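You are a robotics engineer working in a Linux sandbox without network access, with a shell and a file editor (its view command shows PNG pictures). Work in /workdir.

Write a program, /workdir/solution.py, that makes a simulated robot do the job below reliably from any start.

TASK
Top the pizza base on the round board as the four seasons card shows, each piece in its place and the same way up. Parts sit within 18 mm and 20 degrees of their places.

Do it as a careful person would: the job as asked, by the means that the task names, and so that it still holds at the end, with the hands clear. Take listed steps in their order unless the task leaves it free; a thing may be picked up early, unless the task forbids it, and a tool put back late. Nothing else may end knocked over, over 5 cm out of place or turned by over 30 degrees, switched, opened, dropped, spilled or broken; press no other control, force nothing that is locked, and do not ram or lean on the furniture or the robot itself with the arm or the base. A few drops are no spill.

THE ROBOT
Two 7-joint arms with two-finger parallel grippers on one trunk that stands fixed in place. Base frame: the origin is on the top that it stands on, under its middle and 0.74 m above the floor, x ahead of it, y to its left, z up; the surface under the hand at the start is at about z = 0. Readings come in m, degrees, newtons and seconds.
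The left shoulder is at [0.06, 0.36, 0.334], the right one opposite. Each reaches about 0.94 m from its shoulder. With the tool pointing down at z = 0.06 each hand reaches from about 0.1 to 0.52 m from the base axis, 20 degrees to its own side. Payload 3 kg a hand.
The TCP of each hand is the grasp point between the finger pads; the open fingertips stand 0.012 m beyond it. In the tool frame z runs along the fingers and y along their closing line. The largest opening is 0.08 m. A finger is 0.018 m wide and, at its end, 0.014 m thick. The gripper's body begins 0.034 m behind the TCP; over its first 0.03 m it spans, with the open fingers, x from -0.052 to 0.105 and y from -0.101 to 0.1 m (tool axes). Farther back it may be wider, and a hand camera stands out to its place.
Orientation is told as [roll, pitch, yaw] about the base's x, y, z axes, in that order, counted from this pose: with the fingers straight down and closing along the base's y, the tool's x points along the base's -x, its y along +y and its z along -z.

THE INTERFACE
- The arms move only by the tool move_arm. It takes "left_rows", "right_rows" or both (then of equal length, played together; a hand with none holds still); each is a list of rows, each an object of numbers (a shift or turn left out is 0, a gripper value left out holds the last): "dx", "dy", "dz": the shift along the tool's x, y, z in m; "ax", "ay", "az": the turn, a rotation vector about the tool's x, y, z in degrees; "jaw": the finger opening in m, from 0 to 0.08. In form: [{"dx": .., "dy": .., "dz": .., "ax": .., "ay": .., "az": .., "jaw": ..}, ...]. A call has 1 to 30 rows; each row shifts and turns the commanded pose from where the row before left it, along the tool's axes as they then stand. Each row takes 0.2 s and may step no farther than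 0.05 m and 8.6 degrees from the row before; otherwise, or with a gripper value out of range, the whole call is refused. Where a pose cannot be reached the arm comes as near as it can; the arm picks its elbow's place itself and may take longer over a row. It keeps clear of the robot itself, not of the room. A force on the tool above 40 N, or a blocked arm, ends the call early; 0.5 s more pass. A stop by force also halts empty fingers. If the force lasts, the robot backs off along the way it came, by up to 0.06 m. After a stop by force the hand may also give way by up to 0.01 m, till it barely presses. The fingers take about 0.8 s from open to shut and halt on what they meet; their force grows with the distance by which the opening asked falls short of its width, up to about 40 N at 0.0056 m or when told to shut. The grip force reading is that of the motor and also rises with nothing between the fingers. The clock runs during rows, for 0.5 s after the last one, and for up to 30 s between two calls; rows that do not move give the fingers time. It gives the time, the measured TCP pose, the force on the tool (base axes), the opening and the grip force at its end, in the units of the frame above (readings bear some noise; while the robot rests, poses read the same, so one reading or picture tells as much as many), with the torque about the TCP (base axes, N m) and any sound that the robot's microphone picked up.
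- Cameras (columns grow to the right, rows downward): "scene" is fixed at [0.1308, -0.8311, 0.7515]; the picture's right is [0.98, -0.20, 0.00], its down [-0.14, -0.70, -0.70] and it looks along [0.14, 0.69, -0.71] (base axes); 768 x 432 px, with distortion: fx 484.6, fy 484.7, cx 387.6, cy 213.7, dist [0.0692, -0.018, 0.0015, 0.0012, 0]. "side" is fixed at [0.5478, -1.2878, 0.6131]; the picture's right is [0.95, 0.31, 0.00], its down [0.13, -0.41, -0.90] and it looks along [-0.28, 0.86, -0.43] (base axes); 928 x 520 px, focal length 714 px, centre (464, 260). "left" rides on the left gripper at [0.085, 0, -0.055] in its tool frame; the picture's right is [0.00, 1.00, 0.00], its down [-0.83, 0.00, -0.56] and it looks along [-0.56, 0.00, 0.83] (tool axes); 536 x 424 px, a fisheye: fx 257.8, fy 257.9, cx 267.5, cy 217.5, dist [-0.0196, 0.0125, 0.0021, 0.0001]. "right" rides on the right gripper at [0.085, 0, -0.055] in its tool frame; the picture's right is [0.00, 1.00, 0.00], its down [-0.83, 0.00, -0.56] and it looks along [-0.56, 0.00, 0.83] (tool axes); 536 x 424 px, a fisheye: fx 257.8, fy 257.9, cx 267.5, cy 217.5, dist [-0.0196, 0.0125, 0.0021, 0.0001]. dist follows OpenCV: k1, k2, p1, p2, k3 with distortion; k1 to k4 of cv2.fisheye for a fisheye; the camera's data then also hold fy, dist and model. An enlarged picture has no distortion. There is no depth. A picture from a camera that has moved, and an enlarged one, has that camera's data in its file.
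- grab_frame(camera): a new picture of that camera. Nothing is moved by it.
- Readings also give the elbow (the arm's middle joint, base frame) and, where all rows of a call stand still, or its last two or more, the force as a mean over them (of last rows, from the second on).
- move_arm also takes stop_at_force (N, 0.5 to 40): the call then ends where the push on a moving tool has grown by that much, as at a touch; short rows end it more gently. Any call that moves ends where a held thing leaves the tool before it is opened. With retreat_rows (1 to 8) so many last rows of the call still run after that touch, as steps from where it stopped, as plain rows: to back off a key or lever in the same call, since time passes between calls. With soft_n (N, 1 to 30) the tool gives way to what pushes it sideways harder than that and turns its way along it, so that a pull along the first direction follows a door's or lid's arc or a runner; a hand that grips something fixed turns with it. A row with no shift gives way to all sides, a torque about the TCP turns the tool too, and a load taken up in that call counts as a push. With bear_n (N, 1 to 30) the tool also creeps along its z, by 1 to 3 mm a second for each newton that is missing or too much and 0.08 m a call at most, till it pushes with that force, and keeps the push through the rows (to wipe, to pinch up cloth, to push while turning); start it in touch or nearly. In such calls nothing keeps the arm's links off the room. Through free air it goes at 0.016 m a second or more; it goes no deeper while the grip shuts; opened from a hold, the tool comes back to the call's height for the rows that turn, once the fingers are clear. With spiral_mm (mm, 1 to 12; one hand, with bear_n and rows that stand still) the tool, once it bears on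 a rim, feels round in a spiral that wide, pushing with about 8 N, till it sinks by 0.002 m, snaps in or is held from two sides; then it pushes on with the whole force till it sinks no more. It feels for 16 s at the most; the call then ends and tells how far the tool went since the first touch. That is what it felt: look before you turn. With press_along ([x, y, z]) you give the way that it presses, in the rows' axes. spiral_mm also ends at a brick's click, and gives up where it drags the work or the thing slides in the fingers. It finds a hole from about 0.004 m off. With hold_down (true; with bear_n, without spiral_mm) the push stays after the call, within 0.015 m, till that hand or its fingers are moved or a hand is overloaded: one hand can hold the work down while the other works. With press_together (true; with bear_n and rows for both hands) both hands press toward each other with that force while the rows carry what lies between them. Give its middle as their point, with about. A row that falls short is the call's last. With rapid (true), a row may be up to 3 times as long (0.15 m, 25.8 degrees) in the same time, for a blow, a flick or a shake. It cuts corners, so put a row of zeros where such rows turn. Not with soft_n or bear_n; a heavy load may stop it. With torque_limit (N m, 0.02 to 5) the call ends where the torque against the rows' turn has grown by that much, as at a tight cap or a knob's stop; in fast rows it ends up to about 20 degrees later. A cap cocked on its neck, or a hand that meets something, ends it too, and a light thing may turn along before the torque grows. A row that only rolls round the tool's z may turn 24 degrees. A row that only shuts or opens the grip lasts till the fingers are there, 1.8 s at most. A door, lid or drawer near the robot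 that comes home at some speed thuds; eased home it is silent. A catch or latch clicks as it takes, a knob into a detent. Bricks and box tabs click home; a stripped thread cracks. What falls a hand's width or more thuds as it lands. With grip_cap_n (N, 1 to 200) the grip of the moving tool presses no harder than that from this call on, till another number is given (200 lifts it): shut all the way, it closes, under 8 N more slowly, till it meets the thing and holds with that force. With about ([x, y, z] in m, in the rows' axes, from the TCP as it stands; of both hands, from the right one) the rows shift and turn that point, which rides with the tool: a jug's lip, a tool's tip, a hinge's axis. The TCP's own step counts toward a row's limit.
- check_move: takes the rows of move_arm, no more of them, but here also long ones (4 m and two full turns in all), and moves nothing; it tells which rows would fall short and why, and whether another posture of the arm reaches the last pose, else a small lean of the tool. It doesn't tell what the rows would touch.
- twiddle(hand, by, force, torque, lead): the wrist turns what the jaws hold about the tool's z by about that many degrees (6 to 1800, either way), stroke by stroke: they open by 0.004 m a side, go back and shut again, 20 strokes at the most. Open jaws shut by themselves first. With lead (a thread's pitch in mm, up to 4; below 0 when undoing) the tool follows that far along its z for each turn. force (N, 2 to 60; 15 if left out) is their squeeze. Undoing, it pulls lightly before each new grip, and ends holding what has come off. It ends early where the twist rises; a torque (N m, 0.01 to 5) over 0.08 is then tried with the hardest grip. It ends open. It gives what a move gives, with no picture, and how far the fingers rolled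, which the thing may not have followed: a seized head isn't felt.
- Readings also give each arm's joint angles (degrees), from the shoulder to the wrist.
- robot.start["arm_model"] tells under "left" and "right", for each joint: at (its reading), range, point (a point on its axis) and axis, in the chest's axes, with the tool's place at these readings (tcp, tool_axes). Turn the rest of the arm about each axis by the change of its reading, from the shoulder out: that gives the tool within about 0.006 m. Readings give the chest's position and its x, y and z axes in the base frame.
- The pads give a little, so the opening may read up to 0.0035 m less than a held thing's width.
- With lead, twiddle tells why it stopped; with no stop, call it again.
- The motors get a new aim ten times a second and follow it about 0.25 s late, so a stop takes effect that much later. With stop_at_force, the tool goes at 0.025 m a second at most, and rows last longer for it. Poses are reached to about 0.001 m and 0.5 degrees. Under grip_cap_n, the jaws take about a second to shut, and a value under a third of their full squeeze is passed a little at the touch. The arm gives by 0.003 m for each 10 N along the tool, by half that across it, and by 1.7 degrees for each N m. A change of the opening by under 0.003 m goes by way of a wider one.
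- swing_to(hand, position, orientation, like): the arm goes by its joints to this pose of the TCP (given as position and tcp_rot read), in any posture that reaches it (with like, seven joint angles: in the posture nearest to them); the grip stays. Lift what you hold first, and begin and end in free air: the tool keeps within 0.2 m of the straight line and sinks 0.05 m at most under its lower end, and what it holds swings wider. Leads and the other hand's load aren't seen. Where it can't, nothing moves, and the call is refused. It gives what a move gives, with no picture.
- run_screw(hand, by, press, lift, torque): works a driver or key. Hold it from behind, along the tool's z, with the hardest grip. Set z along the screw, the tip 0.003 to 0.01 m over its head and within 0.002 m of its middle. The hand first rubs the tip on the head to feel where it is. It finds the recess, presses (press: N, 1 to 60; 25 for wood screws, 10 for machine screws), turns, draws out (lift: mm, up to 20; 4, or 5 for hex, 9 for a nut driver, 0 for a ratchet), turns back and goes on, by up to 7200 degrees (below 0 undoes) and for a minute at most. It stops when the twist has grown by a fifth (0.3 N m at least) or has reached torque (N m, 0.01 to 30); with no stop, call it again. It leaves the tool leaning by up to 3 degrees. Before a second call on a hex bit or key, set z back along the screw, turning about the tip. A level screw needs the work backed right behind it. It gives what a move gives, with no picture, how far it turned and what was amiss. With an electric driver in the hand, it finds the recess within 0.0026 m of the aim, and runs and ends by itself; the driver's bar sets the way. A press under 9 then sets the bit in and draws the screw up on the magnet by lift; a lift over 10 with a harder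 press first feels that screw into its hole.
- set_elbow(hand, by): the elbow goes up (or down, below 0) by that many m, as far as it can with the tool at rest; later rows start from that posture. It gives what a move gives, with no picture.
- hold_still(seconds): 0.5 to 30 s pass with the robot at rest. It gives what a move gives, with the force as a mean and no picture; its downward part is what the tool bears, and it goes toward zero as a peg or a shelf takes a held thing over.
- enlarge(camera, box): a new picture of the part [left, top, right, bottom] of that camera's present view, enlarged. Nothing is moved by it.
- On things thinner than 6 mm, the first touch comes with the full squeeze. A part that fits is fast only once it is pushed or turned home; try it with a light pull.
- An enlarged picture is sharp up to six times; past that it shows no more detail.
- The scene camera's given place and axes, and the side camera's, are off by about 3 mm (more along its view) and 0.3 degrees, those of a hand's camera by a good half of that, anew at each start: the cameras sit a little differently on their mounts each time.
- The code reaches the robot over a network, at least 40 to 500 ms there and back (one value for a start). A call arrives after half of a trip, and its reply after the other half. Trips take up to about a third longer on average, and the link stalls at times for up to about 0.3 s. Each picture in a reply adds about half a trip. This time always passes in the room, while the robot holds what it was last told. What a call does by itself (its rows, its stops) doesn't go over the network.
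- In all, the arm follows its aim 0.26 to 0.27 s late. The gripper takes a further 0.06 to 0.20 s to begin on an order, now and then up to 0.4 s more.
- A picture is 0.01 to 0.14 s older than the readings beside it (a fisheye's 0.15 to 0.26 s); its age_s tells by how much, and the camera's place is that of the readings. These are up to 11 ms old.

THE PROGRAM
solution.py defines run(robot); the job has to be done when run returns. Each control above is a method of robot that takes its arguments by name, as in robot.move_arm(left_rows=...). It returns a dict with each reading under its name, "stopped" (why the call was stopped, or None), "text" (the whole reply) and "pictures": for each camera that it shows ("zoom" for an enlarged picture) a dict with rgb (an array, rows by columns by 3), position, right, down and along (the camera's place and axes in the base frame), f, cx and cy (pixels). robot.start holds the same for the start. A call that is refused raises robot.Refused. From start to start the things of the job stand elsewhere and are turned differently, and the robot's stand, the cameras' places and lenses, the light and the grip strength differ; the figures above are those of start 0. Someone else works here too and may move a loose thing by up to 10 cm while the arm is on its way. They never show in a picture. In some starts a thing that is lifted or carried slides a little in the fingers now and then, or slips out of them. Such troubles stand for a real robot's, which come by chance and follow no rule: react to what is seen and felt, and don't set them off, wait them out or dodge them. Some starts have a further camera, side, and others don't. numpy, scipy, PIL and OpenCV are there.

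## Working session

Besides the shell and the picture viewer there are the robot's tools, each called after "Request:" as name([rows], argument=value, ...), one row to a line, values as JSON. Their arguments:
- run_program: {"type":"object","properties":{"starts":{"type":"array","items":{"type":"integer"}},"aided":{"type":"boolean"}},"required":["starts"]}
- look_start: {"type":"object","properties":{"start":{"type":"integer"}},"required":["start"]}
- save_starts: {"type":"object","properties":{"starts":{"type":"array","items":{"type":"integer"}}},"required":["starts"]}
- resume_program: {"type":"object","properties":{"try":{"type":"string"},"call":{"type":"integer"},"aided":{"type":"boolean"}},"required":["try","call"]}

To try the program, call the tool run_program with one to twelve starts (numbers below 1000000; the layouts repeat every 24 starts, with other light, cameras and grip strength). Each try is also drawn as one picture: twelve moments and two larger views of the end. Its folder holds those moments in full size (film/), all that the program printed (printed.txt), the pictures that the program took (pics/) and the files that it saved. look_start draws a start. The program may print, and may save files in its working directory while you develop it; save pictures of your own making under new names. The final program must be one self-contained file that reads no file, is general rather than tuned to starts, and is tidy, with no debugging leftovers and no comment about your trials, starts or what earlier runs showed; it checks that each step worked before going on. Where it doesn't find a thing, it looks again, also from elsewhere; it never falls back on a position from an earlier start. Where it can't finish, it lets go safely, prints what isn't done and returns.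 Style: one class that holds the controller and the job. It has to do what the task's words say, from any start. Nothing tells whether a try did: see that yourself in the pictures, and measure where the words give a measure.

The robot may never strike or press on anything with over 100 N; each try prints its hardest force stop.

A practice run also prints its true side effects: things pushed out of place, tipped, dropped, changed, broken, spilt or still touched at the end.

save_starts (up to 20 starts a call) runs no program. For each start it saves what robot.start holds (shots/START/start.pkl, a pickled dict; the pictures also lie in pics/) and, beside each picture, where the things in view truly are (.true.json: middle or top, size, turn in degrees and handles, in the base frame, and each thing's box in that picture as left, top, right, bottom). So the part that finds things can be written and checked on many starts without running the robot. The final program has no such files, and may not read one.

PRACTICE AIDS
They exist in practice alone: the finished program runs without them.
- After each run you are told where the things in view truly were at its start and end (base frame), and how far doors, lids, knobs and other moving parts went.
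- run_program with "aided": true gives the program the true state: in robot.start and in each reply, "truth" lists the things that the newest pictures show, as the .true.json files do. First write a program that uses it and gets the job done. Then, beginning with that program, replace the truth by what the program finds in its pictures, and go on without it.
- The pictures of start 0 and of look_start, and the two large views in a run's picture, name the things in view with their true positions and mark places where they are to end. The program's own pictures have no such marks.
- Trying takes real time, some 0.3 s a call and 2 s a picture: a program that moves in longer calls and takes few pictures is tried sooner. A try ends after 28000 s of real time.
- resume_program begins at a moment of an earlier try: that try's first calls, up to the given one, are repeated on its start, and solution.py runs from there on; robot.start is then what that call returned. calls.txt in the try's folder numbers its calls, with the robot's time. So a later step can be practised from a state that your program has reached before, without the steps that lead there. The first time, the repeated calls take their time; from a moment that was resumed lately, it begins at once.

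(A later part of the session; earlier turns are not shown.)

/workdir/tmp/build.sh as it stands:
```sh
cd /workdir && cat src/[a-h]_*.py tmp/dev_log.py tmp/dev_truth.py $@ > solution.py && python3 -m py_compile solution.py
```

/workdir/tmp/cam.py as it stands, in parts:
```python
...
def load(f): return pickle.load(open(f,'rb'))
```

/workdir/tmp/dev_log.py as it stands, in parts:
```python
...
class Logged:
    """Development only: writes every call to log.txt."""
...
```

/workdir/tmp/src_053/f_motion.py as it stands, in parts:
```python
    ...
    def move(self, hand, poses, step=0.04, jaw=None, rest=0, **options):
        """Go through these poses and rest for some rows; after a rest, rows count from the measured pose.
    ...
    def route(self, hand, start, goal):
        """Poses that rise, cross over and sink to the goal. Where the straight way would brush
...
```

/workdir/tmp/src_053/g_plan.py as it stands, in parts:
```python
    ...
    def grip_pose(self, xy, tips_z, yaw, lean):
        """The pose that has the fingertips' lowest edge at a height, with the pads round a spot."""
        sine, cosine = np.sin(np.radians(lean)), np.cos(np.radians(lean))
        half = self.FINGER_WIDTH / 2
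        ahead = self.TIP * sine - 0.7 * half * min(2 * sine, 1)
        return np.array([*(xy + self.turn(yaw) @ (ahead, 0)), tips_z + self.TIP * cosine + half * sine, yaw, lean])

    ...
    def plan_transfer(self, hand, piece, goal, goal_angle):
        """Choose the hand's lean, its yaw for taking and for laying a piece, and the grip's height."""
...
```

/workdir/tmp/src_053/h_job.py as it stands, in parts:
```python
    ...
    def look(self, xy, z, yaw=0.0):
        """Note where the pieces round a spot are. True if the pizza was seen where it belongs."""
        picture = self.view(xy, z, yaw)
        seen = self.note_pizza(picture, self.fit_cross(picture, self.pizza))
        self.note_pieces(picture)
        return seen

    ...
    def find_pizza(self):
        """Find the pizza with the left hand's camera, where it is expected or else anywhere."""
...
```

Request:
run_program(starts=[302,219,210,223], aided=true)

```text
start 302: the program ran to its end; ended at 48 s after 172 calls; force stops 0; side effects: none; picture: runs/056_start302/film.png
truly, at the start (base frame, m): mozzarella slice middle [0.24, -0.459, 0.015], turned -98.0 degrees; sausage slice middle [0.306, -0.468, 0.014], turned -61.0 degrees; sausage slice middle [0.371, -0.476, 0.014], turned -24.0 degrees; sausage slice middle [0.436, -0.485, 0.014], turned 13.0 degrees; mozzarella slice middle [0.215, 0.104, 0.015], turned -35.0 degrees; black olive middle [0.281, 0.098, 0.017], turned 2.0 degrees; black olive middle [0.346, 0.092, 0.017], turned 39.0 degrees; black olive middle [0.412, 0.086, 0.017], turned 76.0 degrees; mozzarella slice middle [0.206, 0.041, 0.015], turned 25.0 degrees; mushroom cap middle [0.272, 0.035, 0.016], turned 62.0 degrees; mushroom cap middle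 [0.338, 0.029, 0.016], turned 99.0 degrees; mushroom cap middle [0.403, 0.023, 0.016], turned 136.0 degrees; mozzarella slice middle [0.252, -0.396, 0.015], turned 82.0 degrees; tomato half middle [0.317, -0.405, 0.016], turned 119.0 degrees; tomato half middle [0.383, -0.413, 0.016], turned 156.0 degrees; tomato half middle [0.448, -0.422, 0.016], turned -167.0 degrees
truly, at the end (base frame, m): mozzarella slice middle [0.24, -0.459, 0.015], turned -98.0 degrees; sausage slice middle [0.306, -0.468, 0.014], turned -61.0 degrees; sausage slice middle [0.371, -0.476, 0.014], turned -24.0 degrees; sausage slice middle [0.436, -0.485, 0.014], turned 13.0 degrees; mozzarella slice middle [0.215, 0.103, 0.015], turned -36.0 degrees; black olive middle [0.281, 0.098, 0.017], turned 2.0 degrees; black olive middle [0.346, 0.092, 0.017], turned 39.0 degrees; black olive middle [0.412, 0.086, 0.017], turned 76.0 degrees; mozzarella slice middle [0.206, 0.041, 0.015], turned 25.0 degrees; mushroom cap middle [0.272, 0.035, 0.016], turned 62.0 degrees; mushroom cap middle [0.338, 0.029, 0.016], turned 99.0 degrees; mushroom cap middle [0.403, 0.023, 0.016], turned 136.0 degrees; mozzarella slice middle [0.252, -0.396, 0.015], turned 82.0 degrees; tomato half middle [0.317, -0.405, 0.016], turned 119.0 degrees; tomato half middle [0.383, -0.413, 0.016], turned 156.0 degrees; tomato half middle [0.448, -0.422, 0.016], turned -167.0 degrees

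start 219: the program ran to its end; ended at 51 s after 172 calls; force stops 0; side effects: seasons mozzarella1 broken; picture: runs/056_start219/film.png
truly, at the start (base frame, m): mozzarella slice middle [0.24, -0.484, 0.015], turned -82.0 degrees; sausage slice middle [0.306, -0.475, 0.014], turned -45.0 degrees; sausage slice middle [0.371, -0.466, 0.014], turned -8.0 degrees; sausage slice middle [0.437, -0.457, 0.014], turned 29.0 degrees; mozzarella slice middle [0.277, 0.115, 0.015], turned -35.0 degrees; black olive middle [0.343, 0.109, 0.017], turned 2.0 degrees; black olive middle [0.409, 0.104, 0.017], turned 39.0 degrees; black olive middle [0.474, 0.098, 0.017], turned 76.0 degrees; mozzarella slice middle [0.269, 0.052, 0.015], turned 25.0 degrees; mushroom cap middle [0.334, 0.046, 0.016], turned 62.0 degrees; mushroom cap middle [0.4, 0.04, 0.016], turned 99.0 degrees; mushroom cap middle [0.466, 0.035, 0.016], turned 136.0 degrees; mozzarella slice middle [0.235, -0.42, 0.015], turned 98.0 degrees; tomato half middle [0.3, -0.411, 0.016], turned 135.0 degrees; tomato half middle [0.365, -0.402, 0.016], turned 172.0 degrees; tomato half middle [0.431, -0.393, 0.016], turned -151.0 degrees
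truly, at the end (base frame, m): mozzarella slice middle [0.24, -0.484, 0.015], turned -82.0 degrees; sausage slice middle [0.306, -0.475, 0.014], turned -45.0 degrees; sausage slice middle [0.371, -0.466, 0.014], turned -8.0 degrees; sausage slice middle [0.437, -0.457, 0.014], turned 29.0 degrees; mozzarella slice middle [0.278, 0.115, 0.015], turned -36.0 degrees; black olive middle [0.343, 0.109, 0.017], turned 2.0 degrees; black olive middle [0.409, 0.104, 0.017], turned 39.0 degrees; black olive middle [0.474, 0.098, 0.017], turned 76.0 degrees; mozzarella slice middle [0.269, 0.052, 0.015], turned 25.0 degrees; mushroom cap middle [0.334, 0.046, 0.016], turned 62.0 degrees; mushroom cap middle [0.4, 0.04, 0.016], turned 99.0 degrees; mushroom cap middle [0.466, 0.035, 0.016], turned 136.0 degrees; mozzarella slice middle [0.235, -0.42, 0.015], turned 98.0 degrees; tomato half middle [0.3, -0.411, 0.016], turned 135.0 degrees; tomato half middle [0.365, -0.402, 0.016], turned 172.0 degrees; tomato half middle [0.431, -0.393, 0.016], turned -151.0 degrees

start 210: the program ran to its end; ended at 52 s after 172 calls; force stops 0; side effects: none; picture: runs/056_start210/film.png
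truly, at the start (base frame, m): mozzarella slice middle [0.229, -0.481, 0.015], turned -88.0 degrees; sausage slice middle [0.295, -0.479, 0.014], turned -51.0 degrees; sausage slice middle [0.361, -0.477, 0.014], turned -14.0 degrees; sausage slice middle [0.427, -0.474, 0.014], turned 23.0 degrees; mozzarella slice middle [0.225, 0.114, 0.015], turned -35.0 degrees; black olive middle [0.291, 0.108, 0.017], turned 2.0 degrees; black olive middle [0.356, 0.102, 0.017], turned 39.0 degrees; black olive middle [0.422, 0.096, 0.017], turned 76.0 degrees; mozzarella slice middle [0.216, 0.05, 0.015], turned 25.0 degrees; mushroom cap middle [0.282, 0.044, 0.016], turned 62.0 degrees; mushroom cap middle [0.347, 0.038, 0.016], turned 99.0 degrees; mushroom cap middle [0.413, 0.032, 0.016], turned 136.0 degrees; mozzarella slice middle [0.23, -0.417, 0.015], turned 92.0 degrees; tomato half middle [0.296, -0.415, 0.016], turned 129.0 degrees; tomato half middle [0.362, -0.413, 0.016], turned 166.0 degrees; tomato half middle [0.428, -0.41, 0.016], turned -157.0 degrees
truly, at the end (base frame, m): mozzarella slice middle [0.229, -0.481, 0.015], turned -88.0 degrees; sausage slice middle [0.295, -0.479, 0.014], turned -51.0 degrees; sausage slice middle [0.361, -0.477, 0.014], turned -14.0 degrees; sausage slice middle [0.427, -0.474, 0.014], turned 23.0 degrees; mozzarella slice middle [0.224, 0.113, 0.015], turned -31.0 degrees; black olive middle [0.291, 0.108, 0.017], turned 2.0 degrees; black olive middle [0.356, 0.102, 0.017], turned 39.0 degrees; black olive middle [0.422, 0.096, 0.017], turned 76.0 degrees; mozzarella slice middle [0.216, 0.05, 0.015], turned 25.0 degrees; mushroom cap middle [0.282, 0.044, 0.016], turned 62.0 degrees; mushroom cap middle [0.347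, 0.038, 0.016], turned 99.0 degrees; mushroom cap middle [0.413, 0.032, 0.016], turned 136.0 degrees; mozzarella slice middle [0.23, -0.417, 0.015], turned 92.0 degrees; tomato half middle [0.296, -0.415, 0.016], turned 129.0 degrees; tomato half middle [0.362, -0.413, 0.016], turned 166.0 degrees; tomato half middle [0.428, -0.41, 0.016], turned -157.0 degrees

start 223: the program ran to its end; ended at 54 s after 172 calls; force stops 0; side effects: seasons mozzarella1 broken; picture: runs/056_start223/film.png
truly, at the start (base frame, m): mozzarella slice middle [0.263, -0.48, 0.015], turned -91.0 degrees; sausage slice middle [0.329, -0.481, 0.014], turned -54.0 degrees; sausage slice middle [0.395, -0.482, 0.014], turned -17.0 degrees; sausage slice middle [0.461, -0.484, 0.014], turned 20.0 degrees; mozzarella slice middle [0.243, 0.086, 0.015], turned -28.0 degrees; black olive middle [0.309, 0.088, 0.017], turned 9.0 degrees; black olive middle [0.375, 0.09, 0.017], turned 46.0 degrees; black olive middle [0.441, 0.092, 0.017], turned 83.0 degrees; mozzarella slice middle [0.242, 0.022, 0.015], turned 32.0 degrees; mushroom cap middle [0.308, 0.024, 0.016], turned 69.0 degrees; mushroom cap middle [0.374, 0.026, 0.016], turned 106.0 degrees; mushroom cap middle [0.44, 0.028, 0.016], turned 143.0 degrees; mozzarella slice middle [0.267, -0.416, 0.015], turned 89.0 degrees; tomato half middle [0.333, -0.417, 0.016], turned 126.0 degrees; tomato half middle [0.399, -0.419, 0.016], turned 163.0 degrees; tomato half middle [0.465, -0.42, 0.016], turned -160.0 degrees
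truly, at the end (base frame, m): mozzarella slice middle [0.263, -0.48, 0.015], turned -91.0 degrees; sausage slice middle [0.329, -0.481, 0.014], turned -54.0 degrees; sausage slice middle [0.395, -0.482, 0.014], turned -17.0 degrees; sausage slice middle [0.461, -0.484, 0.014], turned 20.0 degrees; mozzarella slice middle [0.243, 0.087, 0.015], turned -31.0 degrees; black olive middle [0.309, 0.088, 0.017], turned 9.0 degrees; black olive middle [0.375, 0.09, 0.017], turned 46.0 degrees; black olive middle [0.441, 0.092, 0.017], turned 83.0 degrees; mozzarella slice middle [0.242, 0.022, 0.015], turned 32.0 degrees; mushroom cap middle [0.308, 0.024, 0.016], turned 69.0 degrees; mushroom cap middle [0.374, 0.026, 0.016], turned 106.0 degrees; mushroom cap middle [0.44, 0.028, 0.016], turned 143.0 degrees; mozzarella slice middle [0.267, -0.416, 0.015], turned 89.0 degrees; tomato half middle [0.333, -0.417, 0.016], turned 126.0 degrees; tomato half middle [0.399, -0.419, 0.016], turned 163.0 degrees; tomato half middle [0.465, -0.42, 0.016], turned -160.0 degrees
```

```bash
cd /workdir && cat > tmp/tr1.py <<'EOF'
import pickle, glob, numpy as np, cv2, re
for d in sorted(glob.glob('runs/056_*')):
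    out = pickle.load(open(d+'/trace.pkl','rb')) if glob.glob(d+'/trace.pkl') else None
    if out is None:
        print(d, glob.glob(d+'/*')); continue
    print(d)
    for rec in out:
        print('  first t %.2f gap %.1f F %.1f | last t %.2f gap %.1f F %.1f' % (rec['first'][0], rec['first'][1]*1e3, rec['first'][2], rec['last'][0], rec['last'][1]*1e3, rec['last'][2]))
    print(out[0]['shots'][0][3], out[-1]['shots'][-1][3])
EOF
python3 tmp/tr1.py; sed -n 10,45p runs/056_start219/calls.txt | cut -c1-200
```

```text
runs/056_start210
  first t 15.10 gap 37.1 F 0.7 | last t 18.00 gap 34.3 F 1.0
  first t 20.30 gap 35.3 F 3.1 | last t 23.10 gap 35.0 F 1.3
  first t 25.40 gap 36.9 F 1.7 | last t 28.50 gap 32.2 F 3.4
  first t 31.00 gap 40.3 F 0.1 | last t 34.00 gap 34.0 F 1.7
  first t 36.30 gap 35.9 F 2.5 | last t 39.30 gap 34.9 F 1.1
  first t 41.60 gap 36.4 F 2.9 | last t 44.50 gap 32.5 F 2.6
  first t 46.80 gap 37.0 F 0.1 | last t 49.50 gap 34.0 F 1.1
{'name': 'mozzarella slice', 'centre': [0.224, 0.113, 0.015], 'size': [0.038, 0.036, 0.013], 'yaw': -35.0, 'tilt': 0, 'foot_top_z': [0.008, 0.021]} {'name': 'mozzarella slice', 'centre': [0.224, 0.113, 0.015], 'size': [0.038, 0.036, 0.013], 'yaw': -31.0, 'tilt': 0, 'foot_top_z': [0.008, 0.021]}
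runs/056_start219
  first t 14.20 gap 36.3 F 0.7 | last t 16.90 gap 33.7 F 1.1
  first t 19.20 gap 36.0 F 0.4 | last t 21.90 gap 33.4 F 1.5
  first t 24.20 gap 35.7 F 1.2 | last t 27.70 gap 28.5 F 4.2
  first t 29.50 gap 41.4 F 0.0 | last t 32.20 gap 32.4 F 0.7
  first t 34.70 gap 35.4 F 0.0 | last t 38.10 gap 27.2 F 5.0
  first t 40.50 gap 37.3 F 0.2 | last t 43.30 gap 31.7 F 0.8
  first t 45.70 gap 35.5 F 0.1 | last t 48.50 gap 29.0 F 2.6
{'name': 'mozzarella slice', 'centre': [0.277, 0.115, 0.015], 'size': [0.038, 0.036, 0.013], 'yaw': -35.0, 'tilt': 0, 'foot_top_z': [0.008, 0.021]} {'name': 'mozzarella slice', 'centre': [0.278, 0.115, 0.015], 'size': [0.038, 0.036, 0.013], 'yaw': -36.0, 'tilt': 0, 'foot_top_z': [0.008, 0.021]}
runs/056_start223
  first t 14.90 gap 36.7 F 2.2 | last t 17.90 gap 31.9 F 3.5
  first t 20.40 gap 36.9 F 6.8 | last t 23.60 gap 35.6 F 0.9
  first t 26.20 gap 35.5 F 3.9 | last t 29.20 gap 34.5 F 1.2
  first t 31.60 gap 36.7 F 3.7 | last t 35.20 gap 27.7 F 15.3
  first t 37.50 gap 36.0 F 0.1 | last t 40.50 gap 31.8 F 1.5
  first t 42.90 gap 39.6 F 0.0 | last t 45.90 gap 30.3 F 2.3
  first t 48.60 gap 33.2 F 4.8 | last t 51.60 gap 32.4 F 1.3
{'name': 'mozzarella slice', 'centre': [0.243, 0.087, 0.015], 'size': [0.038, 0.036, 0.013], 'yaw': -29.0, 'tilt': 0, 'foot_top_z': [0.008, 0.021]} {'name': 'mozzarella slice', 'centre': [0.243, 0.087, 0.015], 'size': [0.038, 0.036, 0.013], 'yaw': -31.0, 'tilt': 1, 'foot_top_z': [0.008, 0.022]}
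runs/056_start302
  first t 15.30 gap 36.2 F 0.0 | last t 17.60 gap 34.0 F 1.3
  first t 19.90 gap 42.8 F 0.0 | last t 22.10 gap 35.7 F 1.5
  first t 24.40 gap 36.7 F 0.1 | last t 26.80 gap 34.1 F 1.4
  first t 29.00 gap 35.4 F 1.1 | last t 31.40 gap 35.1 F 0.6
  first t 33.60 gap 36.5 F 0.0 | last t 35.90 gap 33.3 F 1.8
  first t 38.20 gap 38.7 F 0.0 | last t 41.10 gap 28.5 F 4.6
  first t 43.60 gap 35.9 F 0.1 | last t 45.90 gap 33.1 F 1.2
{'name': 'mozzarella slice', 'centre': [0.215, 0.103, 0.015], 'size': [0.038, 0.036, 0.013], 'yaw': -36.0, 'tilt': 0, 'foot_top_z': [0.008, 0.021]} {'name': 'mozzarella slice', 'centre': [0.215, 0.103, 0.015], 'size': [0.038, 0.036, 0.013], 'yaw': -36.0, 'tilt': 0, 'foot_top_z': [0.008, 0.021]}
10 12.9 s move_arm
11 14.2 s move_arm
12 14.3 s grab_frame
13 14.4 s grab_frame
14 14.4 s grab_frame
15 14.5 s grab_frame
16 14.6 s grab_frame
17 14.7 s grab_frame
18 14.8 s grab_frame
19 14.9 s grab_frame
20 15.0 s grab_frame
21 15.1 s grab_frame
22 15.2 s grab_frame
23 15.3 s grab_frame
24 15.4 s grab_frame
25 15.5 s grab_frame
26 15.6 s grab_frame
27 15.7 s grab_frame
28 15.8 s grab_frame
29 15.9 s grab_frame
30 16.0 s grab_frame
31 16.1 s grab_frame
32 16.9 s move_arm
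33 17.9 s move_arm
34 19.2 s move_arm
35 19.3 s grab_frame
36 19.4 s grab_frame
37 19.5 s grab_frame
38 19.6 s grab_frame
39 19.6 s grab_frame
40 19.8 s grab_frame
41 19.8 s grab_frame
42 19.9 s grab_frame
43 20.0 s grab_frame
44 20.1 s grab_frame
45 20.2 s grab_frame
```

```bash
cd /workdir && cat > tmp/tr2.py <<'EOF'
import pickle, glob, numpy as np, cv2, re, sys
out = pickle.load(open('runs/056_start219/trace.pkl','rb'))
rows=[]
for rec in (out[2], out[4]):
    ims=[s[2] for s in rec['shots']]
    rows.append(np.vstack([np.hstack(ims[i:i+5]) for i in range(0,20,5)]))
cv2.imwrite('tmp/a.png', np.vstack(rows)[:,:,::-1])
EOF
python3 tmp/tr2.py
```

```text
(no output)
```

View /workdir/tmp/a.png

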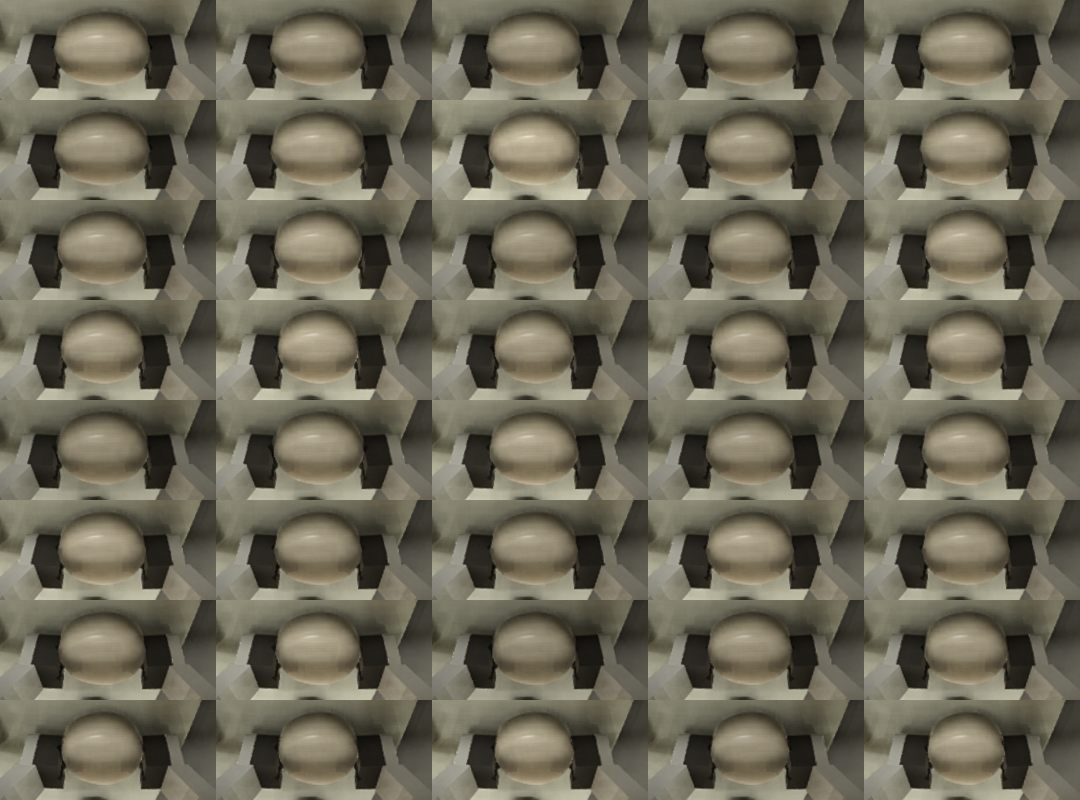

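```bash
cd /workdir && cat > tmp/tr3.py <<'EOF'
import pickle, glob, numpy as np, cv2, re, sys
from scipy.ndimage import shift as ndshift
def sub(a, b):
    # horizontal shift of b against a
    best=[]
    for s in np.arange(-14,14.01,0.1):
        bb=cv2.warpAffine(b,np.float32([[1,0,-s],[0,1,0]]),(b.shape[1],b.shape[0]),flags=cv2.INTER_LINEAR,borderMode=cv2.BORDER_REPLICATE)
        x=a[:,14:-14]-a[:,14:-14].mean(); y=bb[:,14:-14]-bb[:,14:-14].mean()
        best.append(((x*y).sum()/np.sqrt((x*x).sum()*(y*y).sum()),s))
    return max(best)[1]
for d in sorted(glob.glob('runs/056_*')):
    out = pickle.load(open(d+'/trace.pkl','rb'))
    T={int(l.split()[0]):float(l.split()[1]) for l in open(d+'/calls.txt') if l[0].isdigit()}
    print(d)
    for rec in out:
        ims=[cv2.cvtColor(s[2],cv2.COLOR_RGB2GRAY).astype(np.float32) for s in rec['shots']]
        ref=ims[-1]
        L=lambda im: im[60:98,0:64]; Rr=lambda im: im[60:98,140:216]
        g=[(sub(Rr(ref),Rr(im))-sub(L(ref),L(im))) for im in ims]
        scale=0.42
        print('  %.1f/%.1f |'%(rec['first'][1]*1e3,rec['first'][2]),' '.join('%.1f'%(rec['last'][1]*1e3+x*scale) for x in g),'| %.1f/%.1f'%(rec['last'][1]*1e3,rec['last'][2]))
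EOF
python3 tmp/tr3.py
```

```text
runs/056_start210
  37.1/0.7 | 40.0 37.3 37.1 36.7 34.7 34.5 34.3 34.3 34.3 34.3 34.3 34.3 34.3 34.3 34.3 34.3 34.3 34.3 34.3 34.3 | 34.3/1.0
  35.3/3.1 | 36.9 36.1 35.6 35.3 35.2 35.0 35.0 35.0 35.0 35.0 35.0 35.0 35.0 35.0 35.0 35.0 35.0 35.0 35.0 35.0 | 35.0/1.3
  36.9/1.7 | 39.2 37.9 36.8 36.5 36.3 36.1 34.0 33.3 34.0 33.1 32.6 32.5 32.2 32.1 32.2 32.2 32.2 32.2 32.2 32.2 | 32.2/3.4
  40.3/0.1 | 38.5 41.4 36.6 38.0 38.0 38.0 36.2 35.0 34.4 34.2 34.1 34.0 34.0 34.0 34.0 34.0 34.0 34.0 34.0 34.0 | 34.0/1.7
  35.9/2.5 | 36.4 35.9 35.4 35.1 34.9 34.9 34.9 34.9 34.9 34.9 34.9 34.9 34.9 34.9 34.9 34.9 34.9 34.9 34.9 34.9 | 34.9/1.1
  36.4/2.9 | 38.4 36.5 36.3 36.1 35.8 35.8 35.7 35.7 35.7 35.5 33.7 34.6 33.6 32.9 32.7 32.5 32.5 32.5 32.5 32.5 | 32.5/2.6
  37.0/0.1 | 39.7 39.7 36.6 36.6 35.7 34.7 34.2 34.1 34.0 34.0 34.0 34.0 34.0 34.0 34.0 34.0 34.0 34.0 34.0 34.0 | 34.0/1.1
runs/056_start219
  36.3/0.7 | 39.4 36.3 36.4 35.8 34.8 34.2 34.0 33.8 33.7 33.7 33.7 33.7 33.7 33.7 33.7 33.7 33.7 33.7 33.7 33.7 | 33.7/1.1
  36.0/0.4 | 39.1 36.0 36.1 35.4 34.4 33.8 33.6 33.4 33.4 33.4 33.4 33.4 33.4 33.4 33.4 33.4 33.4 33.4 33.4 33.4 | 33.4/1.5
  35.7/1.2 | 35.6 35.6 35.5 35.3 35.3 35.3 35.3 35.3 33.9 33.0 34.3 33.8 32.5 31.4 30.6 30.2 30.1 29.9 29.0 28.5 | 28.5/4.2
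  41.4/0.0 | 44.2 41.6 41.6 38.5 38.5 35.3 35.3 33.5 33.2 32.8 32.6 32.4 32.4 32.4 32.4 32.4 32.4 32.4 32.4 32.4 | 32.4/0.7
  35.4/0.0 | 33.8 33.9 31.8 31.6 31.2 31.0 30.9 30.9 30.9 30.9 30.8 30.9 30.5 29.1 29.7 29.7 28.5 28.0 27.4 27.2 | 27.2/5.0
  37.3/0.2 | 38.1 37.7 34.8 34.6 32.7 32.4 32.1 31.9 31.7 31.7 31.7 31.7 31.7 31.7 31.7 31.7 31.7 31.7 31.7 31.7 | 31.7/0.8
  35.5/0.1 | 38.2 35.7 35.2 32.7 32.7 32.7 32.7 32.6 31.3 30.3 29.7 29.3 29.2 29.0 29.0 29.0 29.0 29.0 29.0 29.0 | 29.0/2.6
runs/056_start223
  36.7/2.2 | 37.6 37.4 37.0 37.0 36.9 36.9 36.9 36.2 35.3 35.9 35.8 34.1 33.0 32.7 32.5 32.4 32.4 31.6 31.7 31.9 | 31.9/3.5
  36.9/6.8 | 38.6 36.6 35.9 35.8 35.6 35.6 35.6 35.6 35.6 35.6 35.6 35.6 35.6 35.6 35.6 35.6 35.6 35.6 35.6 35.6 | 35.6/0.9
  35.5/3.9 | 36.6 35.6 34.9 34.7 34.5 34.5 34.5 34.5 34.5 34.5 34.5 34.5 34.5 34.5 34.5 34.5 34.5 34.5 34.5 34.5 | 34.5/1.2
  36.7/3.7 | 37.1 35.0 34.4 34.2 34.2 34.0 34.1 34.0 32.3 31.4 32.4 31.6 30.1 29.1 28.7 29.5 28.2 27.6 27.2 27.7 | 27.7/15.3
  36.0/0.1 | 39.6 36.5 34.3 34.0 33.7 33.5 33.4 33.4 33.4 33.4 31.8 32.4 32.6 32.6 32.6 32.6 32.6 32.3 32.1 31.8 | 31.8/1.5
  39.6/0.0 | 40.8 40.4 37.6 37.1 34.2 34.1 34.1 34.1 32.9 31.8 30.9 30.5 30.2 30.2 30.2 30.3 30.3 30.3 30.3 30.3 | 30.3/2.3
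  33.2/4.8 | 35.3 33.5 33.0 32.7 32.6 32.4 32.4 32.4 32.4 32.4 32.4 32.4 32.4 32.4 32.4 32.4 32.4 32.4 32.4 32.4 | 32.4/1.3
runs/056_start302
  36.2/0.0 | 40.0 40.0 37.6 36.9 36.9 35.8 35.5 34.7 34.5 34.3 34.2 34.0 34.0 34.0 34.0 34.0 34.0 34.0 34.0 34.0 | 34.0/1.3
  42.8/0.0 | 43.1 43.9 43.9 38.6 38.6 38.6 36.2 35.9 35.8 35.7 35.7 35.7 35.7 35.7 35.7 35.7 35.7 35.7 35.7 35.7 | 35.7/1.5
  36.7/0.1 | 40.1 40.1 37.5 36.9 36.9 36.0 35.2 34.8 34.4 34.3 34.1 34.1 34.1 34.1 34.1 34.1 34.1 34.1 34.1 34.1 | 34.1/1.4
  35.4/1.1 | 35.7 35.5 35.3 35.1 35.1 35.2 35.2 35.1 35.1 35.2 35.1 35.2 35.2 35.1 35.1 35.1 35.2 35.2 35.2 35.1 | 35.1/0.6
  36.5/0.0 | 39.3 36.5 36.2 36.2 35.2 34.6 34.1 33.6 33.5 33.4 33.2 33.2 33.2 33.2 33.3 33.3 33.3 33.3 33.3 33.3 | 33.3/1.8
  38.7/0.0 | 38.6 37.1 37.1 35.6 34.3 34.2 34.1 34.1 34.1 34.1 33.5 32.8 32.0 32.6 31.7 31.2 30.6 29.4 28.8 28.5 | 28.5/4.6
  35.9/0.1 | 39.1 36.0 36.0 34.0 34.0 33.6 33.4 33.1 33.1 33.1 33.1 33.1 33.1 33.1 33.1 33.1 33.1 33.1 33.1 33.1 | 33.1/1.2
```

```bash
cd /workdir && cat tmp/probe_ab.py; echo ------; cat tmp/probe_c.py; echo -----; cat tmp/probe_mozz2.py; echo ----; cat tmp/dev_log.py; ls runs | sed 's/_start/ /' | awk '{a[$1]=a[$1]" "$2} END{for(k in a) print k, a[k]}' | sort | tail -32
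```

```text
class Probe(Dev):
    USE_TRUTH = True
    MODES = dict(A=(1, 0.0, True), B=(1, 0.0305, True), C=(1, 0.0, False), D=(1, 0.028, True))
    def run(self):
        self.find_pizza(); self.look(self.pizza.xy, 0.2)
        for hand in self.SIDES: self.trays[hand] = Record(xy=self.pizza.xy + (0, 0.26 * self.SIDES[hand]), angle=0)
        def slices():
            T = self.robot.last.get('truth'); T = T['things'] if isinstance(T, dict) else T
            return [t for t in T if 'mozz' in t['name']]
        self.pieces = []
        for hand in self.SIDES:
            self.work_with(hand); self.look(self.pizza.xy + (-0.07, 0.26 * self.SIDES[hand]), 0.2)
        pieces = sorted((p for p in self.pieces if p.kind == 'mozzarella'), key=lambda p: -p.xy[1])
        f = open('closures.txt', 'w')
        k = int(abs(self.robot.start['pictures']['scene']['position'][0]) * 1e4) + SHIFT
        for n, piece in enumerate(pieces):
            hand = 'left' if piece.xy[1] > self.pizza.xy[1] else 'right'
            self.work_with(hand); piece.floor = self.TRAY_Z
            mode = ORDER[(n + k) % len(ORDER)]; cap, jaw, repeat = self.MODES[mode]
            plan = self.plan_transfer(hand, piece, piece.xy, 0)
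            lows = []; slips = 0
            def rd(): return '%.1f/%.1f%s' % (self.gap(hand) * 1000, self.grip_force(hand), '!' if self.state['stopped'] else '')
            for i in range(CYCLES):
                pose = lambda z: self.grip_pose(piece.xy, z, plan.take_yaw, plan.lean)
                self.move(hand, self.route(hand, self.pose(hand), pose(0.035)) if i == 0 else [pose(0.035)], jaw=0.051, grip_cap_n=200, rest=2)
                if i % 4 == 0 or lost:
                    self.robot.grab_frame(camera=hand)
                    t = min(slices(), key=lambda t: np.linalg.norm(t['centre'][:2] - piece.xy), default=None)
                    if t is None or t['tilt'] > 20 and t['tilt'] < 160 or np.linalg.norm(t['centre'][:2] - piece.xy) > 0.02: f.write('gone\n'); break
                    piece.xy = np.array(t['centre'][:2]); self.move(hand, [pose(0.035)])
                self.move(hand, [pose(plan.take_z + 0.0003)], step=0.005, stop_at_force=3)
                out = []
                for again in range(8):
                    if again: self.move(hand, [], jaw=0.051)
                    self.move(hand, [], jaw=jaw, grip_cap_n=cap); out.append(rd())
                    dent = 0.037 - self.gap(hand)
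                    if not repeat or self.grip_force(hand) > (0.9 if dent > 0.002 else 1.5) or dent > 0.005: break
                self.move(hand, [pose(0.035)], step=0.025); out.append('^' + rd()); low = self.gap(hand)
                self.move(hand, [pose(0.05), pose(0.05) + (0.04, 0, 0, 0, 0), pose(0.035)], step=0.025, rest=3); out.append(rd())
                lost = not 0.027 < self.gap(hand) < 0.038; slips += lost
                if not lost: lows.append(min(low, self.gap(hand)))
                self.move(hand, [pose(0.03 if lost else plan.take_z + 0.001)], step=0.01)
                self.move(hand, [], jaw=0.044)
                f.write('%s %s %d %s%s\n' % (mode, hand, plan.lean, ' '.join(out), ' LOST' * lost)); f.flush()
            print(mode, hand, (piece.xy * 1000).round(), 'n', len(lows), 'slips', slips, 'lowest', (np.sort(lows)[:3] * 1000).round(1))
            self.move(hand, [pose(0.04)])
        self.park(self.hand)
ORDER, SHIFT, CYCLES = 'AB', 0, 20
def run(robot):
    Probe(Logged(robot)).run()
------

class Probe(Dev):
    USE_TRUTH = True
    MODES = dict(A=(1, 0.0, True), B=(1, 0.0305, True), C=(1, 0.0, False), D=(1, 0.028, True))
    def run(self):
        self.find_pizza(); self.look(self.pizza.xy, 0.2)
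        for hand in self.SIDES: self.trays[hand] = Record(xy=self.pizza.xy + (0, 0.26 * self.SIDES[hand]), angle=0)
        def slices():
            T = self.robot.last.get('truth'); T = T['things'] if isinstance(T, dict) else T
            return [t for t in T if 'mozz' in t['name']]
        self.pieces = []
        for hand in self.SIDES:
            self.work_with(hand); self.look(self.pizza.xy + (-0.07, 0.26 * self.SIDES[hand]), 0.2)
        pieces = sorted((p for p in self.pieces if p.kind == 'mozzarella'), key=lambda p: -p.xy[1])
        f = open('closures.txt', 'w')
        k = int(abs(self.robot.start['pictures']['scene']['position'][0]) * 1e4) + SHIFT
        for n, piece in enumerate(pieces):
            hand = 'left' if piece.xy[1] > self.pizza.xy[1] else 'right'
            self.work_with(hand); piece.floor = self.TRAY_Z
            mode = ORDER[(n + k) % len(ORDER)]; cap, jaw, repeat = self.MODES[mode]
            plan = self.plan_transfer(hand, piece, piece.xy, 0)
            lows = []; slips = 0
            def rd(): return '%.1f/%.1f%s' % (self.gap(hand) * 1000, self.grip_force(hand), '!' if self.state['stopped'] else '')
            for i in range(CYCLES):
                pose = lambda z: self.grip_pose(piece.xy, z, plan.take_yaw, plan.lean)
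                self.move(hand, self.route(hand, self.pose(hand), pose(0.035)) if i == 0 else [pose(0.035)], jaw=0.051, grip_cap_n=200, rest=2)
                if i % 4 == 0 or lost:
                    self.robot.grab_frame(camera=hand)
                    t = min(slices(), key=lambda t: np.linalg.norm(t['centre'][:2] - piece.xy), default=None)
                    if t is None or t['tilt'] > 20 and t['tilt'] < 160 or np.linalg.norm(t['centre'][:2] - piece.xy) > 0.025: f.write('gone\n'); break
                    piece.xy = np.array(t['centre'][:2]); self.move(hand, [pose(0.035)])
                self.move(hand, [pose(plan.take_z + 0.0003)], step=0.005, stop_at_force=3)
                out = []
                for again in range(8):
                    if again: self.move(hand, [], jaw=0.051)
                    self.move(hand, [], jaw=jaw, grip_cap_n=cap); out.append(rd())
                    dent = 0.037 - self.gap(hand)
                    if not repeat or self.grip_force(hand) > (0.9 if dent > 0.002 else 1.5) or dent > 0.005: break
                self.move(hand, [pose(0.055), pose(0.055) + (0.08, 0, 0, 0, 0), pose(0.055)], step=0.025, rest=2); out.append('^' + rd()); low = self.gap(hand)
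                self.move(hand, [pose(0.03)], step=0.025, rest=2); out.append(rd())
                lost = not 0.025 < self.gap(hand) < 0.038; slips += lost
                if not lost: lows.append(min(low, self.gap(hand)))
                self.move(hand, [pose(0.03 if lost else plan.take_z + 0.001)], step=0.005, stop_at_force=3)
                self.move(hand, [], jaw=0.044)
                f.write('%s %s %d %s%s\n' % (mode, hand, plan.lean, ' '.join(out), ' LOST' * lost)); f.flush()
                if not lost and lows[-1] < 0.0295: break
            print(mode, hand, (piece.xy * 1000).round(), 'n', len(lows), 'slips', slips, 'lowest', (np.sort(lows)[:3] * 1000).round(1))
            self.move(hand, [pose(0.04)])
        self.park(self.hand)
ORDER, SHIFT, CYCLES = 'C', 0, 16
def run(robot):
    Probe(Logged(robot)).run()
-----

import time
class Probe(Dev):
    USE_TRUTH = True
    def run(self):
        self.find_pizza(); self.look(self.pizza.xy, 0.2)
        for hand in self.SIDES: self.trays[hand] = Record(xy=self.pizza.xy + (0, 0.26 * self.SIDES[hand]), angle=0)
        pieces = sorted((p for p in self.pieces if p.kind == 'mozzarella'), key=lambda p: -p.xy[1])
        f = open('closures.txt', 'w')
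        for n, piece in enumerate(pieces):
            hand = 'left' if piece.xy[1] > self.pizza.xy[1] else 'right'
            self.work_with(hand)
            piece.floor = self.TRAY_Z
            plan = self.plan_transfer(hand, piece, piece.xy, 0)
            pose = lambda z: self.grip_pose(plan.origin, z, plan.take_yaw, plan.lean)
            self.move(hand, self.route(hand, self.pose(hand), pose(0.03)), jaw=0.051, grip_cap_n=200)
            self.move(hand, [pose(plan.take_z + 0.0005)], step=0.003, stop_at_force=3)
            def rd():
                dt = self.state['t'] - self.t0; self.t0 = self.state['t']
                return '%.1f:%.1f/%.1f' % (dt, self.gap(hand) * 1000, self.state[hand + '_grip_force'])
            sign = 1
            for i in range(10):
                self.move(hand, [], jaw=0.058); self.t0 = self.state['t']
                sign = -sign
                self.state = self.robot.move_arm(**{hand + '_rows': [{'dx': 0.0005 * sign, 'jaw': 0.0}]}, grip_cap_n=1)
                out = [rd()]
                time.sleep(3.0); self.t0 += 3
                for k in range(3):
                    sign = -sign
                    self.state = self.robot.move_arm(**{hand + '_rows': [{'dx': 0.0005 * sign}]})
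                    out.append(rd())
                f.write('%s %d %s\n' % (hand, i, ' '.join(out))); f.flush()
                if self.gap(hand) < 0.030: break
            self.move(hand, [], jaw=0.044); self.move(hand, [pose(0.035)])
        self.park(self.hand)

def run(robot):
    Probe(Logged(robot)).run()
----


import pickle, sys
class Logged:
    """Development only: writes every call to log.txt."""
    def __init__(self, robot):
        self._r = robot; self.start = robot.start; self.Refused = robot.Refused; self.n = 0
        self.f = open('log.txt', 'w')
    def __getattr__(self, name):
        fn = getattr(self._r, name)
        def call(**kw):
            self.n += 1
            fr = sys._getframe(1); chain = []
            while fr and len(chain) < 4:
                chain.append(fr.f_code.co_name); fr = fr.f_back
            try:
                out = fn(**kw)
            except self._r.Refused as e:
                self.f.write('%d %s REFUSED %s\n' % (self.n, name, e)); self.f.flush(); raise
            self.last = out
            line = '%d %s %s' % (self.n, name, '<'.join(chain))
            hands = [h for h in ('left', 'right') if h + '_rows' in kw or kw.get('hand') == h]
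            if 't' in out: line += ' t=%.1f' % out['t']
            for h in hands:
                if h + '_position' in out:
                    line += ' %s rows=%d pos=%s rot=%s F=%s gap=%.4f g=%.1f q=%s' % (h, len(kw.get(h + '_rows', [])), out[h + '_position'], out[h + '_tcp_rot'], out[h + '_contact_force'], out[h + '_finger_gap'], out[h + '_grip_force'], [round(a) for a in out[h + '_joint angles']])
            if name == 'set_elbow': line += ' ELBOW %s %s' % (out[kw['hand'] + '_elbow'], out['text'][-200:].replace('\n', ' '))
            line += ' ' + str({k: v for k, v in kw.items() if not k.endswith('rows')})
            if out.get('stopped'): line += ' STOP ' + str(out['stopped'])
            if name == 'check_move': line += ' ' + out['text'][:200]
            snd = [l for l in out.get('text', '').split('\n') if 'sound' in l.lower() or 'thud' in l.lower()]
            if snd: line += ' SOUND ' + str(snd)
            self.f.write(line + '\n'); self.f.flush()
            return out
        return call
024  112 41 71
025  102 112 41 71
026  123
027  112 71
028  200 201 202 203
029  204 205 206 207 208 209 210 211 212 213 214 215
030  1012 1022 216 217 218 219 220 221 222 223
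032  112 71
033  1012 102 112 123 41 71
034  41 71
035  1012 41 71
036  1012 71
037  102
038  102
039  107 112 123 137 141 152
040  230 231 232
041  1012 112 41 71
042  1012 112 207 216 41 71
043  232 233 234 235 236 237 238 239
044  107 123 141 152 240 241
045  242 243 244 245 246 247 248 249 250 251
046  243
047  247
048  247
049  247
050  249
051  244
052  244
053  252 253 254 255 256 257 258 259
054  300 301 302 303 304 305 306 307 308 309 310 311
055  311
056  210 219 223 302
```

```bash
cd /workdir && cat > tmp/probe_trace2.py <<'EOF'

import time
class Probe(Dev):
    USE_TRUTH = True
    def run(self):
        self.find_pizza(); self.look(self.pizza.xy, 0.2)
        for hand in self.SIDES: self.trays[hand] = Record(xy=self.pizza.xy + (0, 0.26 * self.SIDES[hand]), angle=0)
        hand = 'left'; R = self.robot
        self.look(self.pizza.xy + (-0.07, 0.26), 0.2)
        out = []; sign = 1
        for piece, modes in zip(sorted((p for p in self.pieces if p.kind == 'mozzarella'), key=lambda p: -p.xy[1]), MODES):
            piece.floor = self.TRAY_Z
            plan = self.plan_transfer(hand, piece, piece.xy, 0)
            pose = lambda z: self.grip_pose(plan.origin, z, plan.take_yaw, plan.lean)
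            self.move(hand, self.route(hand, self.pose(hand), pose(0.03)), jaw=0.051, grip_cap_n=200, rest=2)
            self.move(hand, [pose(plan.take_z + 0.0005)], step=0.003, stop_at_force=3)
            for jaw, cap in modes:
                self.move(hand, [], jaw=0.045, grip_cap_n=200)
                sign = -sign
                s = R.move_arm(left_rows=[{'jaw': jaw, 'dx': 0.0006 * sign}], grip_cap_n=cap)
                rec = dict(mode=(jaw, cap), first=(s['t'], s['left_finger_gap'], s['left_grip_force']), shots=[])
                for k in range(18):
                    g = R.grab_frame(camera=hand); p = g['pictures'][hand]
                    rec['shots'].append((R.n, p.get('age_s'), p['rgb'][250:350, 160:376].copy(), None))
                    if k > 8: time.sleep(0.1)
                s = R.move_arm(left_rows=[{'dz': 0.0}]); rec['last'] = (s['t'], s['left_finger_gap'], s['left_grip_force'])
                out.append(rec); pickle.dump(out, open('trace.pkl', 'wb'))
            self.move(hand, [], jaw=0.051); self.move(hand, [pose(0.04)], rest=2)
MODES = [[(0.035, 200), (0.034, 200), (0.033, 200), (0.033, 200), (0.032, 200)],
         [(0.035, 1), (0.034, 1), (0.033, 1), (0.033, 4), (0.032, 4)]]
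def run(robot):
    Probe(Logged(robot)).run()
EOF
sh tmp/build.sh tmp/probe_trace2.py
sed -i "s#runs/056_\*#runs/'+sys.argv[1]+'_*#; s#print('  %.1f/%.1f |'%(#print(rec.get('mode',''),'  %.1f/%.1f |'%(#" tmp/tr3.py
```

```text
(no output)
```

Request:
run_program(starts=[302,219,223], aided=true)

```text
start 302: the program ran to its end; ended at 78 s after 225 calls; force stops 0; side effects: seasons mozzarella1 broken; picture: runs/057_start302/film.png
truly, at the start (base frame, m): mozzarella slice middle [0.24, -0.459, 0.015], turned -98.0 degrees; sausage slice middle [0.306, -0.468, 0.014], turned -61.0 degrees; sausage slice middle [0.371, -0.476, 0.014], turned -24.0 degrees; sausage slice middle [0.436, -0.485, 0.014], turned 13.0 degrees; mozzarella slice middle [0.215, 0.104, 0.015], turned -35.0 degrees; black olive middle [0.281, 0.098, 0.017], turned 2.0 degrees; black olive middle [0.346, 0.092, 0.017], turned 39.0 degrees; black olive middle [0.412, 0.086, 0.017], turned 76.0 degrees; mozzarella slice middle [0.206, 0.041, 0.015], turned 25.0 degrees; mushroom cap middle [0.272, 0.035, 0.016], turned 62.0 degrees; mushroom cap middle [0.338, 0.029, 0.016], turned 99.0 degrees; mushroom cap middle [0.403, 0.023, 0.016], turned 136.0 degrees; mozzarella slice middle [0.252, -0.396, 0.015], turned 82.0 degrees; tomato half middle [0.317, -0.405, 0.016], turned 119.0 degrees; tomato half middle [0.383, -0.413, 0.016], turned 156.0 degrees; tomato half middle [0.448, -0.422, 0.016], turned -167.0 degrees
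truly, at the end (base frame, m): mozzarella slice middle [0.24, -0.459, 0.015], turned -98.0 degrees; sausage slice middle [0.306, -0.468, 0.014], turned -61.0 degrees; sausage slice middle [0.371, -0.476, 0.014], turned -24.0 degrees; sausage slice middle [0.436, -0.485, 0.014], turned 13.0 degrees; mozzarella slice middle [0.217, 0.103, 0.015], turned -36.0 degrees; black olive middle [0.281, 0.098, 0.017], turned 2.0 degrees; black olive middle [0.346, 0.092, 0.017], turned 39.0 degrees; black olive middle [0.412, 0.086, 0.017], turned 76.0 degrees; mozzarella slice middle [0.207, 0.039, 0.015], turned 27.0 degrees; mushroom cap middle [0.272, 0.035, 0.016], turned 62.0 degrees; mushroom cap middle [0.338, 0.029, 0.016], turned 99.0 degrees; mushroom cap middle [0.403, 0.023, 0.016], turned 136.0 degrees; mozzarella slice middle [0.252, -0.396, 0.015], turned 82.0 degrees; tomato half middle [0.317, -0.405, 0.016], turned 119.0 degrees; tomato half middle [0.383, -0.413, 0.016], turned 156.0 degrees; tomato half middle [0.448, -0.422, 0.016], turned -167.0 degrees

start 219: the program ran to its end; ended at 80 s after 225 calls; force stops 0; side effects: seasons mozzarella2 broken; picture: runs/057_start219/film.png
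truly, at the start (base frame, m): mozzarella slice middle [0.24, -0.484, 0.015], turned -82.0 degrees; sausage slice middle [0.306, -0.475, 0.014], turned -45.0 degrees; sausage slice middle [0.371, -0.466, 0.014], turned -8.0 degrees; sausage slice middle [0.437, -0.457, 0.014], turned 29.0 degrees; mozzarella slice middle [0.277, 0.115, 0.015], turned -35.0 degrees; black olive middle [0.343, 0.109, 0.017], turned 2.0 degrees; black olive middle [0.409, 0.104, 0.017], turned 39.0 degrees; black olive middle [0.474, 0.098, 0.017], turned 76.0 degrees; mozzarella slice middle [0.269, 0.052, 0.015], turned 25.0 degrees; mushroom cap middle [0.334, 0.046, 0.016], turned 62.0 degrees; mushroom cap middle [0.4, 0.04, 0.016], turned 99.0 degrees; mushroom cap middle [0.466, 0.035, 0.016], turned 136.0 degrees; mozzarella slice middle [0.235, -0.42, 0.015], turned 98.0 degrees; tomato half middle [0.3, -0.411, 0.016], turned 135.0 degrees; tomato half middle [0.365, -0.402, 0.016], turned 172.0 degrees; tomato half middle [0.431, -0.393, 0.016], turned -151.0 degrees
truly, at the end (base frame, m): mozzarella slice middle [0.24, -0.484, 0.015], turned -82.0 degrees; sausage slice middle [0.306, -0.475, 0.014], turned -45.0 degrees; sausage slice middle [0.371, -0.466, 0.014], turned -8.0 degrees; sausage slice middle [0.437, -0.457, 0.014], turned 29.0 degrees; mozzarella slice middle [0.277, 0.116, 0.015], turned -36.0 degrees; black olive middle [0.343, 0.109, 0.017], turned 2.0 degrees; black olive middle [0.409, 0.104, 0.017], turned 39.0 degrees; black olive middle [0.474, 0.098, 0.017], turned 76.0 degrees; mozzarella slice middle [0.268, 0.052, 0.015], turned 27.0 degrees; mushroom cap middle [0.334, 0.046, 0.016], turned 62.0 degrees; mushroom cap middle [0.4, 0.04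, 0.016], turned 99.0 degrees; mushroom cap middle [0.466, 0.035, 0.016], turned 136.0 degrees; mozzarella slice middle [0.235, -0.42, 0.015], turned 98.0 degrees; tomato half middle [0.3, -0.411, 0.016], turned 135.0 degrees; tomato half middle [0.365, -0.402, 0.016], turned 172.0 degrees; tomato half middle [0.431, -0.393, 0.016], turned -151.0 degrees

start 223: the program ran to its end; ended at 84 s after 225 calls; force stops 0; side effects: seasons mozzarella1 broken; seasons mozzarella2 broken; picture: runs/057_start223/film.png
truly, at the start (base frame, m): mozzarella slice middle [0.263, -0.48, 0.015], turned -91.0 degrees; sausage slice middle [0.329, -0.481, 0.014], turned -54.0 degrees; sausage slice middle [0.395, -0.482, 0.014], turned -17.0 degrees; sausage slice middle [0.461, -0.484, 0.014], turned 20.0 degrees; mozzarella slice middle [0.243, 0.086, 0.015], turned -28.0 degrees; black olive middle [0.309, 0.088, 0.017], turned 9.0 degrees; black olive middle [0.375, 0.09, 0.017], turned 46.0 degrees; black olive middle [0.441, 0.092, 0.017], turned 83.0 degrees; mozzarella slice middle [0.242, 0.022, 0.015], turned 32.0 degrees; mushroom cap middle [0.308, 0.024, 0.016], turned 69.0 degrees; mushroom cap middle [0.374, 0.026, 0.016], turned 106.0 degrees; mushroom cap middle [0.44, 0.028, 0.016], turned 143.0 degrees; mozzarella slice middle [0.267, -0.416, 0.015], turned 89.0 degrees; tomato half middle [0.333, -0.417, 0.016], turned 126.0 degrees; tomato half middle [0.399, -0.419, 0.016], turned 163.0 degrees; tomato half middle [0.465, -0.42, 0.016], turned -160.0 degrees
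truly, at the end (base frame, m): mozzarella slice middle [0.263, -0.48, 0.015], turned -91.0 degrees; sausage slice middle [0.329, -0.481, 0.014], turned -54.0 degrees; sausage slice middle [0.395, -0.482, 0.014], turned -17.0 degrees; sausage slice middle [0.461, -0.484, 0.014], turned 20.0 degrees; mozzarella slice middle [0.243, 0.087, 0.015], turned -29.0 degrees; black olive middle [0.309, 0.088, 0.017], turned 9.0 degrees; black olive middle [0.375, 0.09, 0.017], turned 46.0 degrees; black olive middle [0.441, 0.092, 0.017], turned 83.0 degrees; mozzarella slice middle [0.243, 0.025, 0.015], turned 33.0 degrees; mushroom cap middle [0.308, 0.024, 0.016], turned 69.0 degrees; mushroom cap middle [0.374, 0.026, 0.016], turned 106.0 degrees; mushroom cap middle [0.44, 0.028, 0.016], turned 143.0 degrees; mozzarella slice middle [0.267, -0.416, 0.015], turned 89.0 degrees; tomato half middle [0.333, -0.417, 0.016], turned 126.0 degrees; tomato half middle [0.399, -0.419, 0.016], turned 163.0 degrees; tomato half middle [0.465, -0.42, 0.016], turned -160.0 degrees
```

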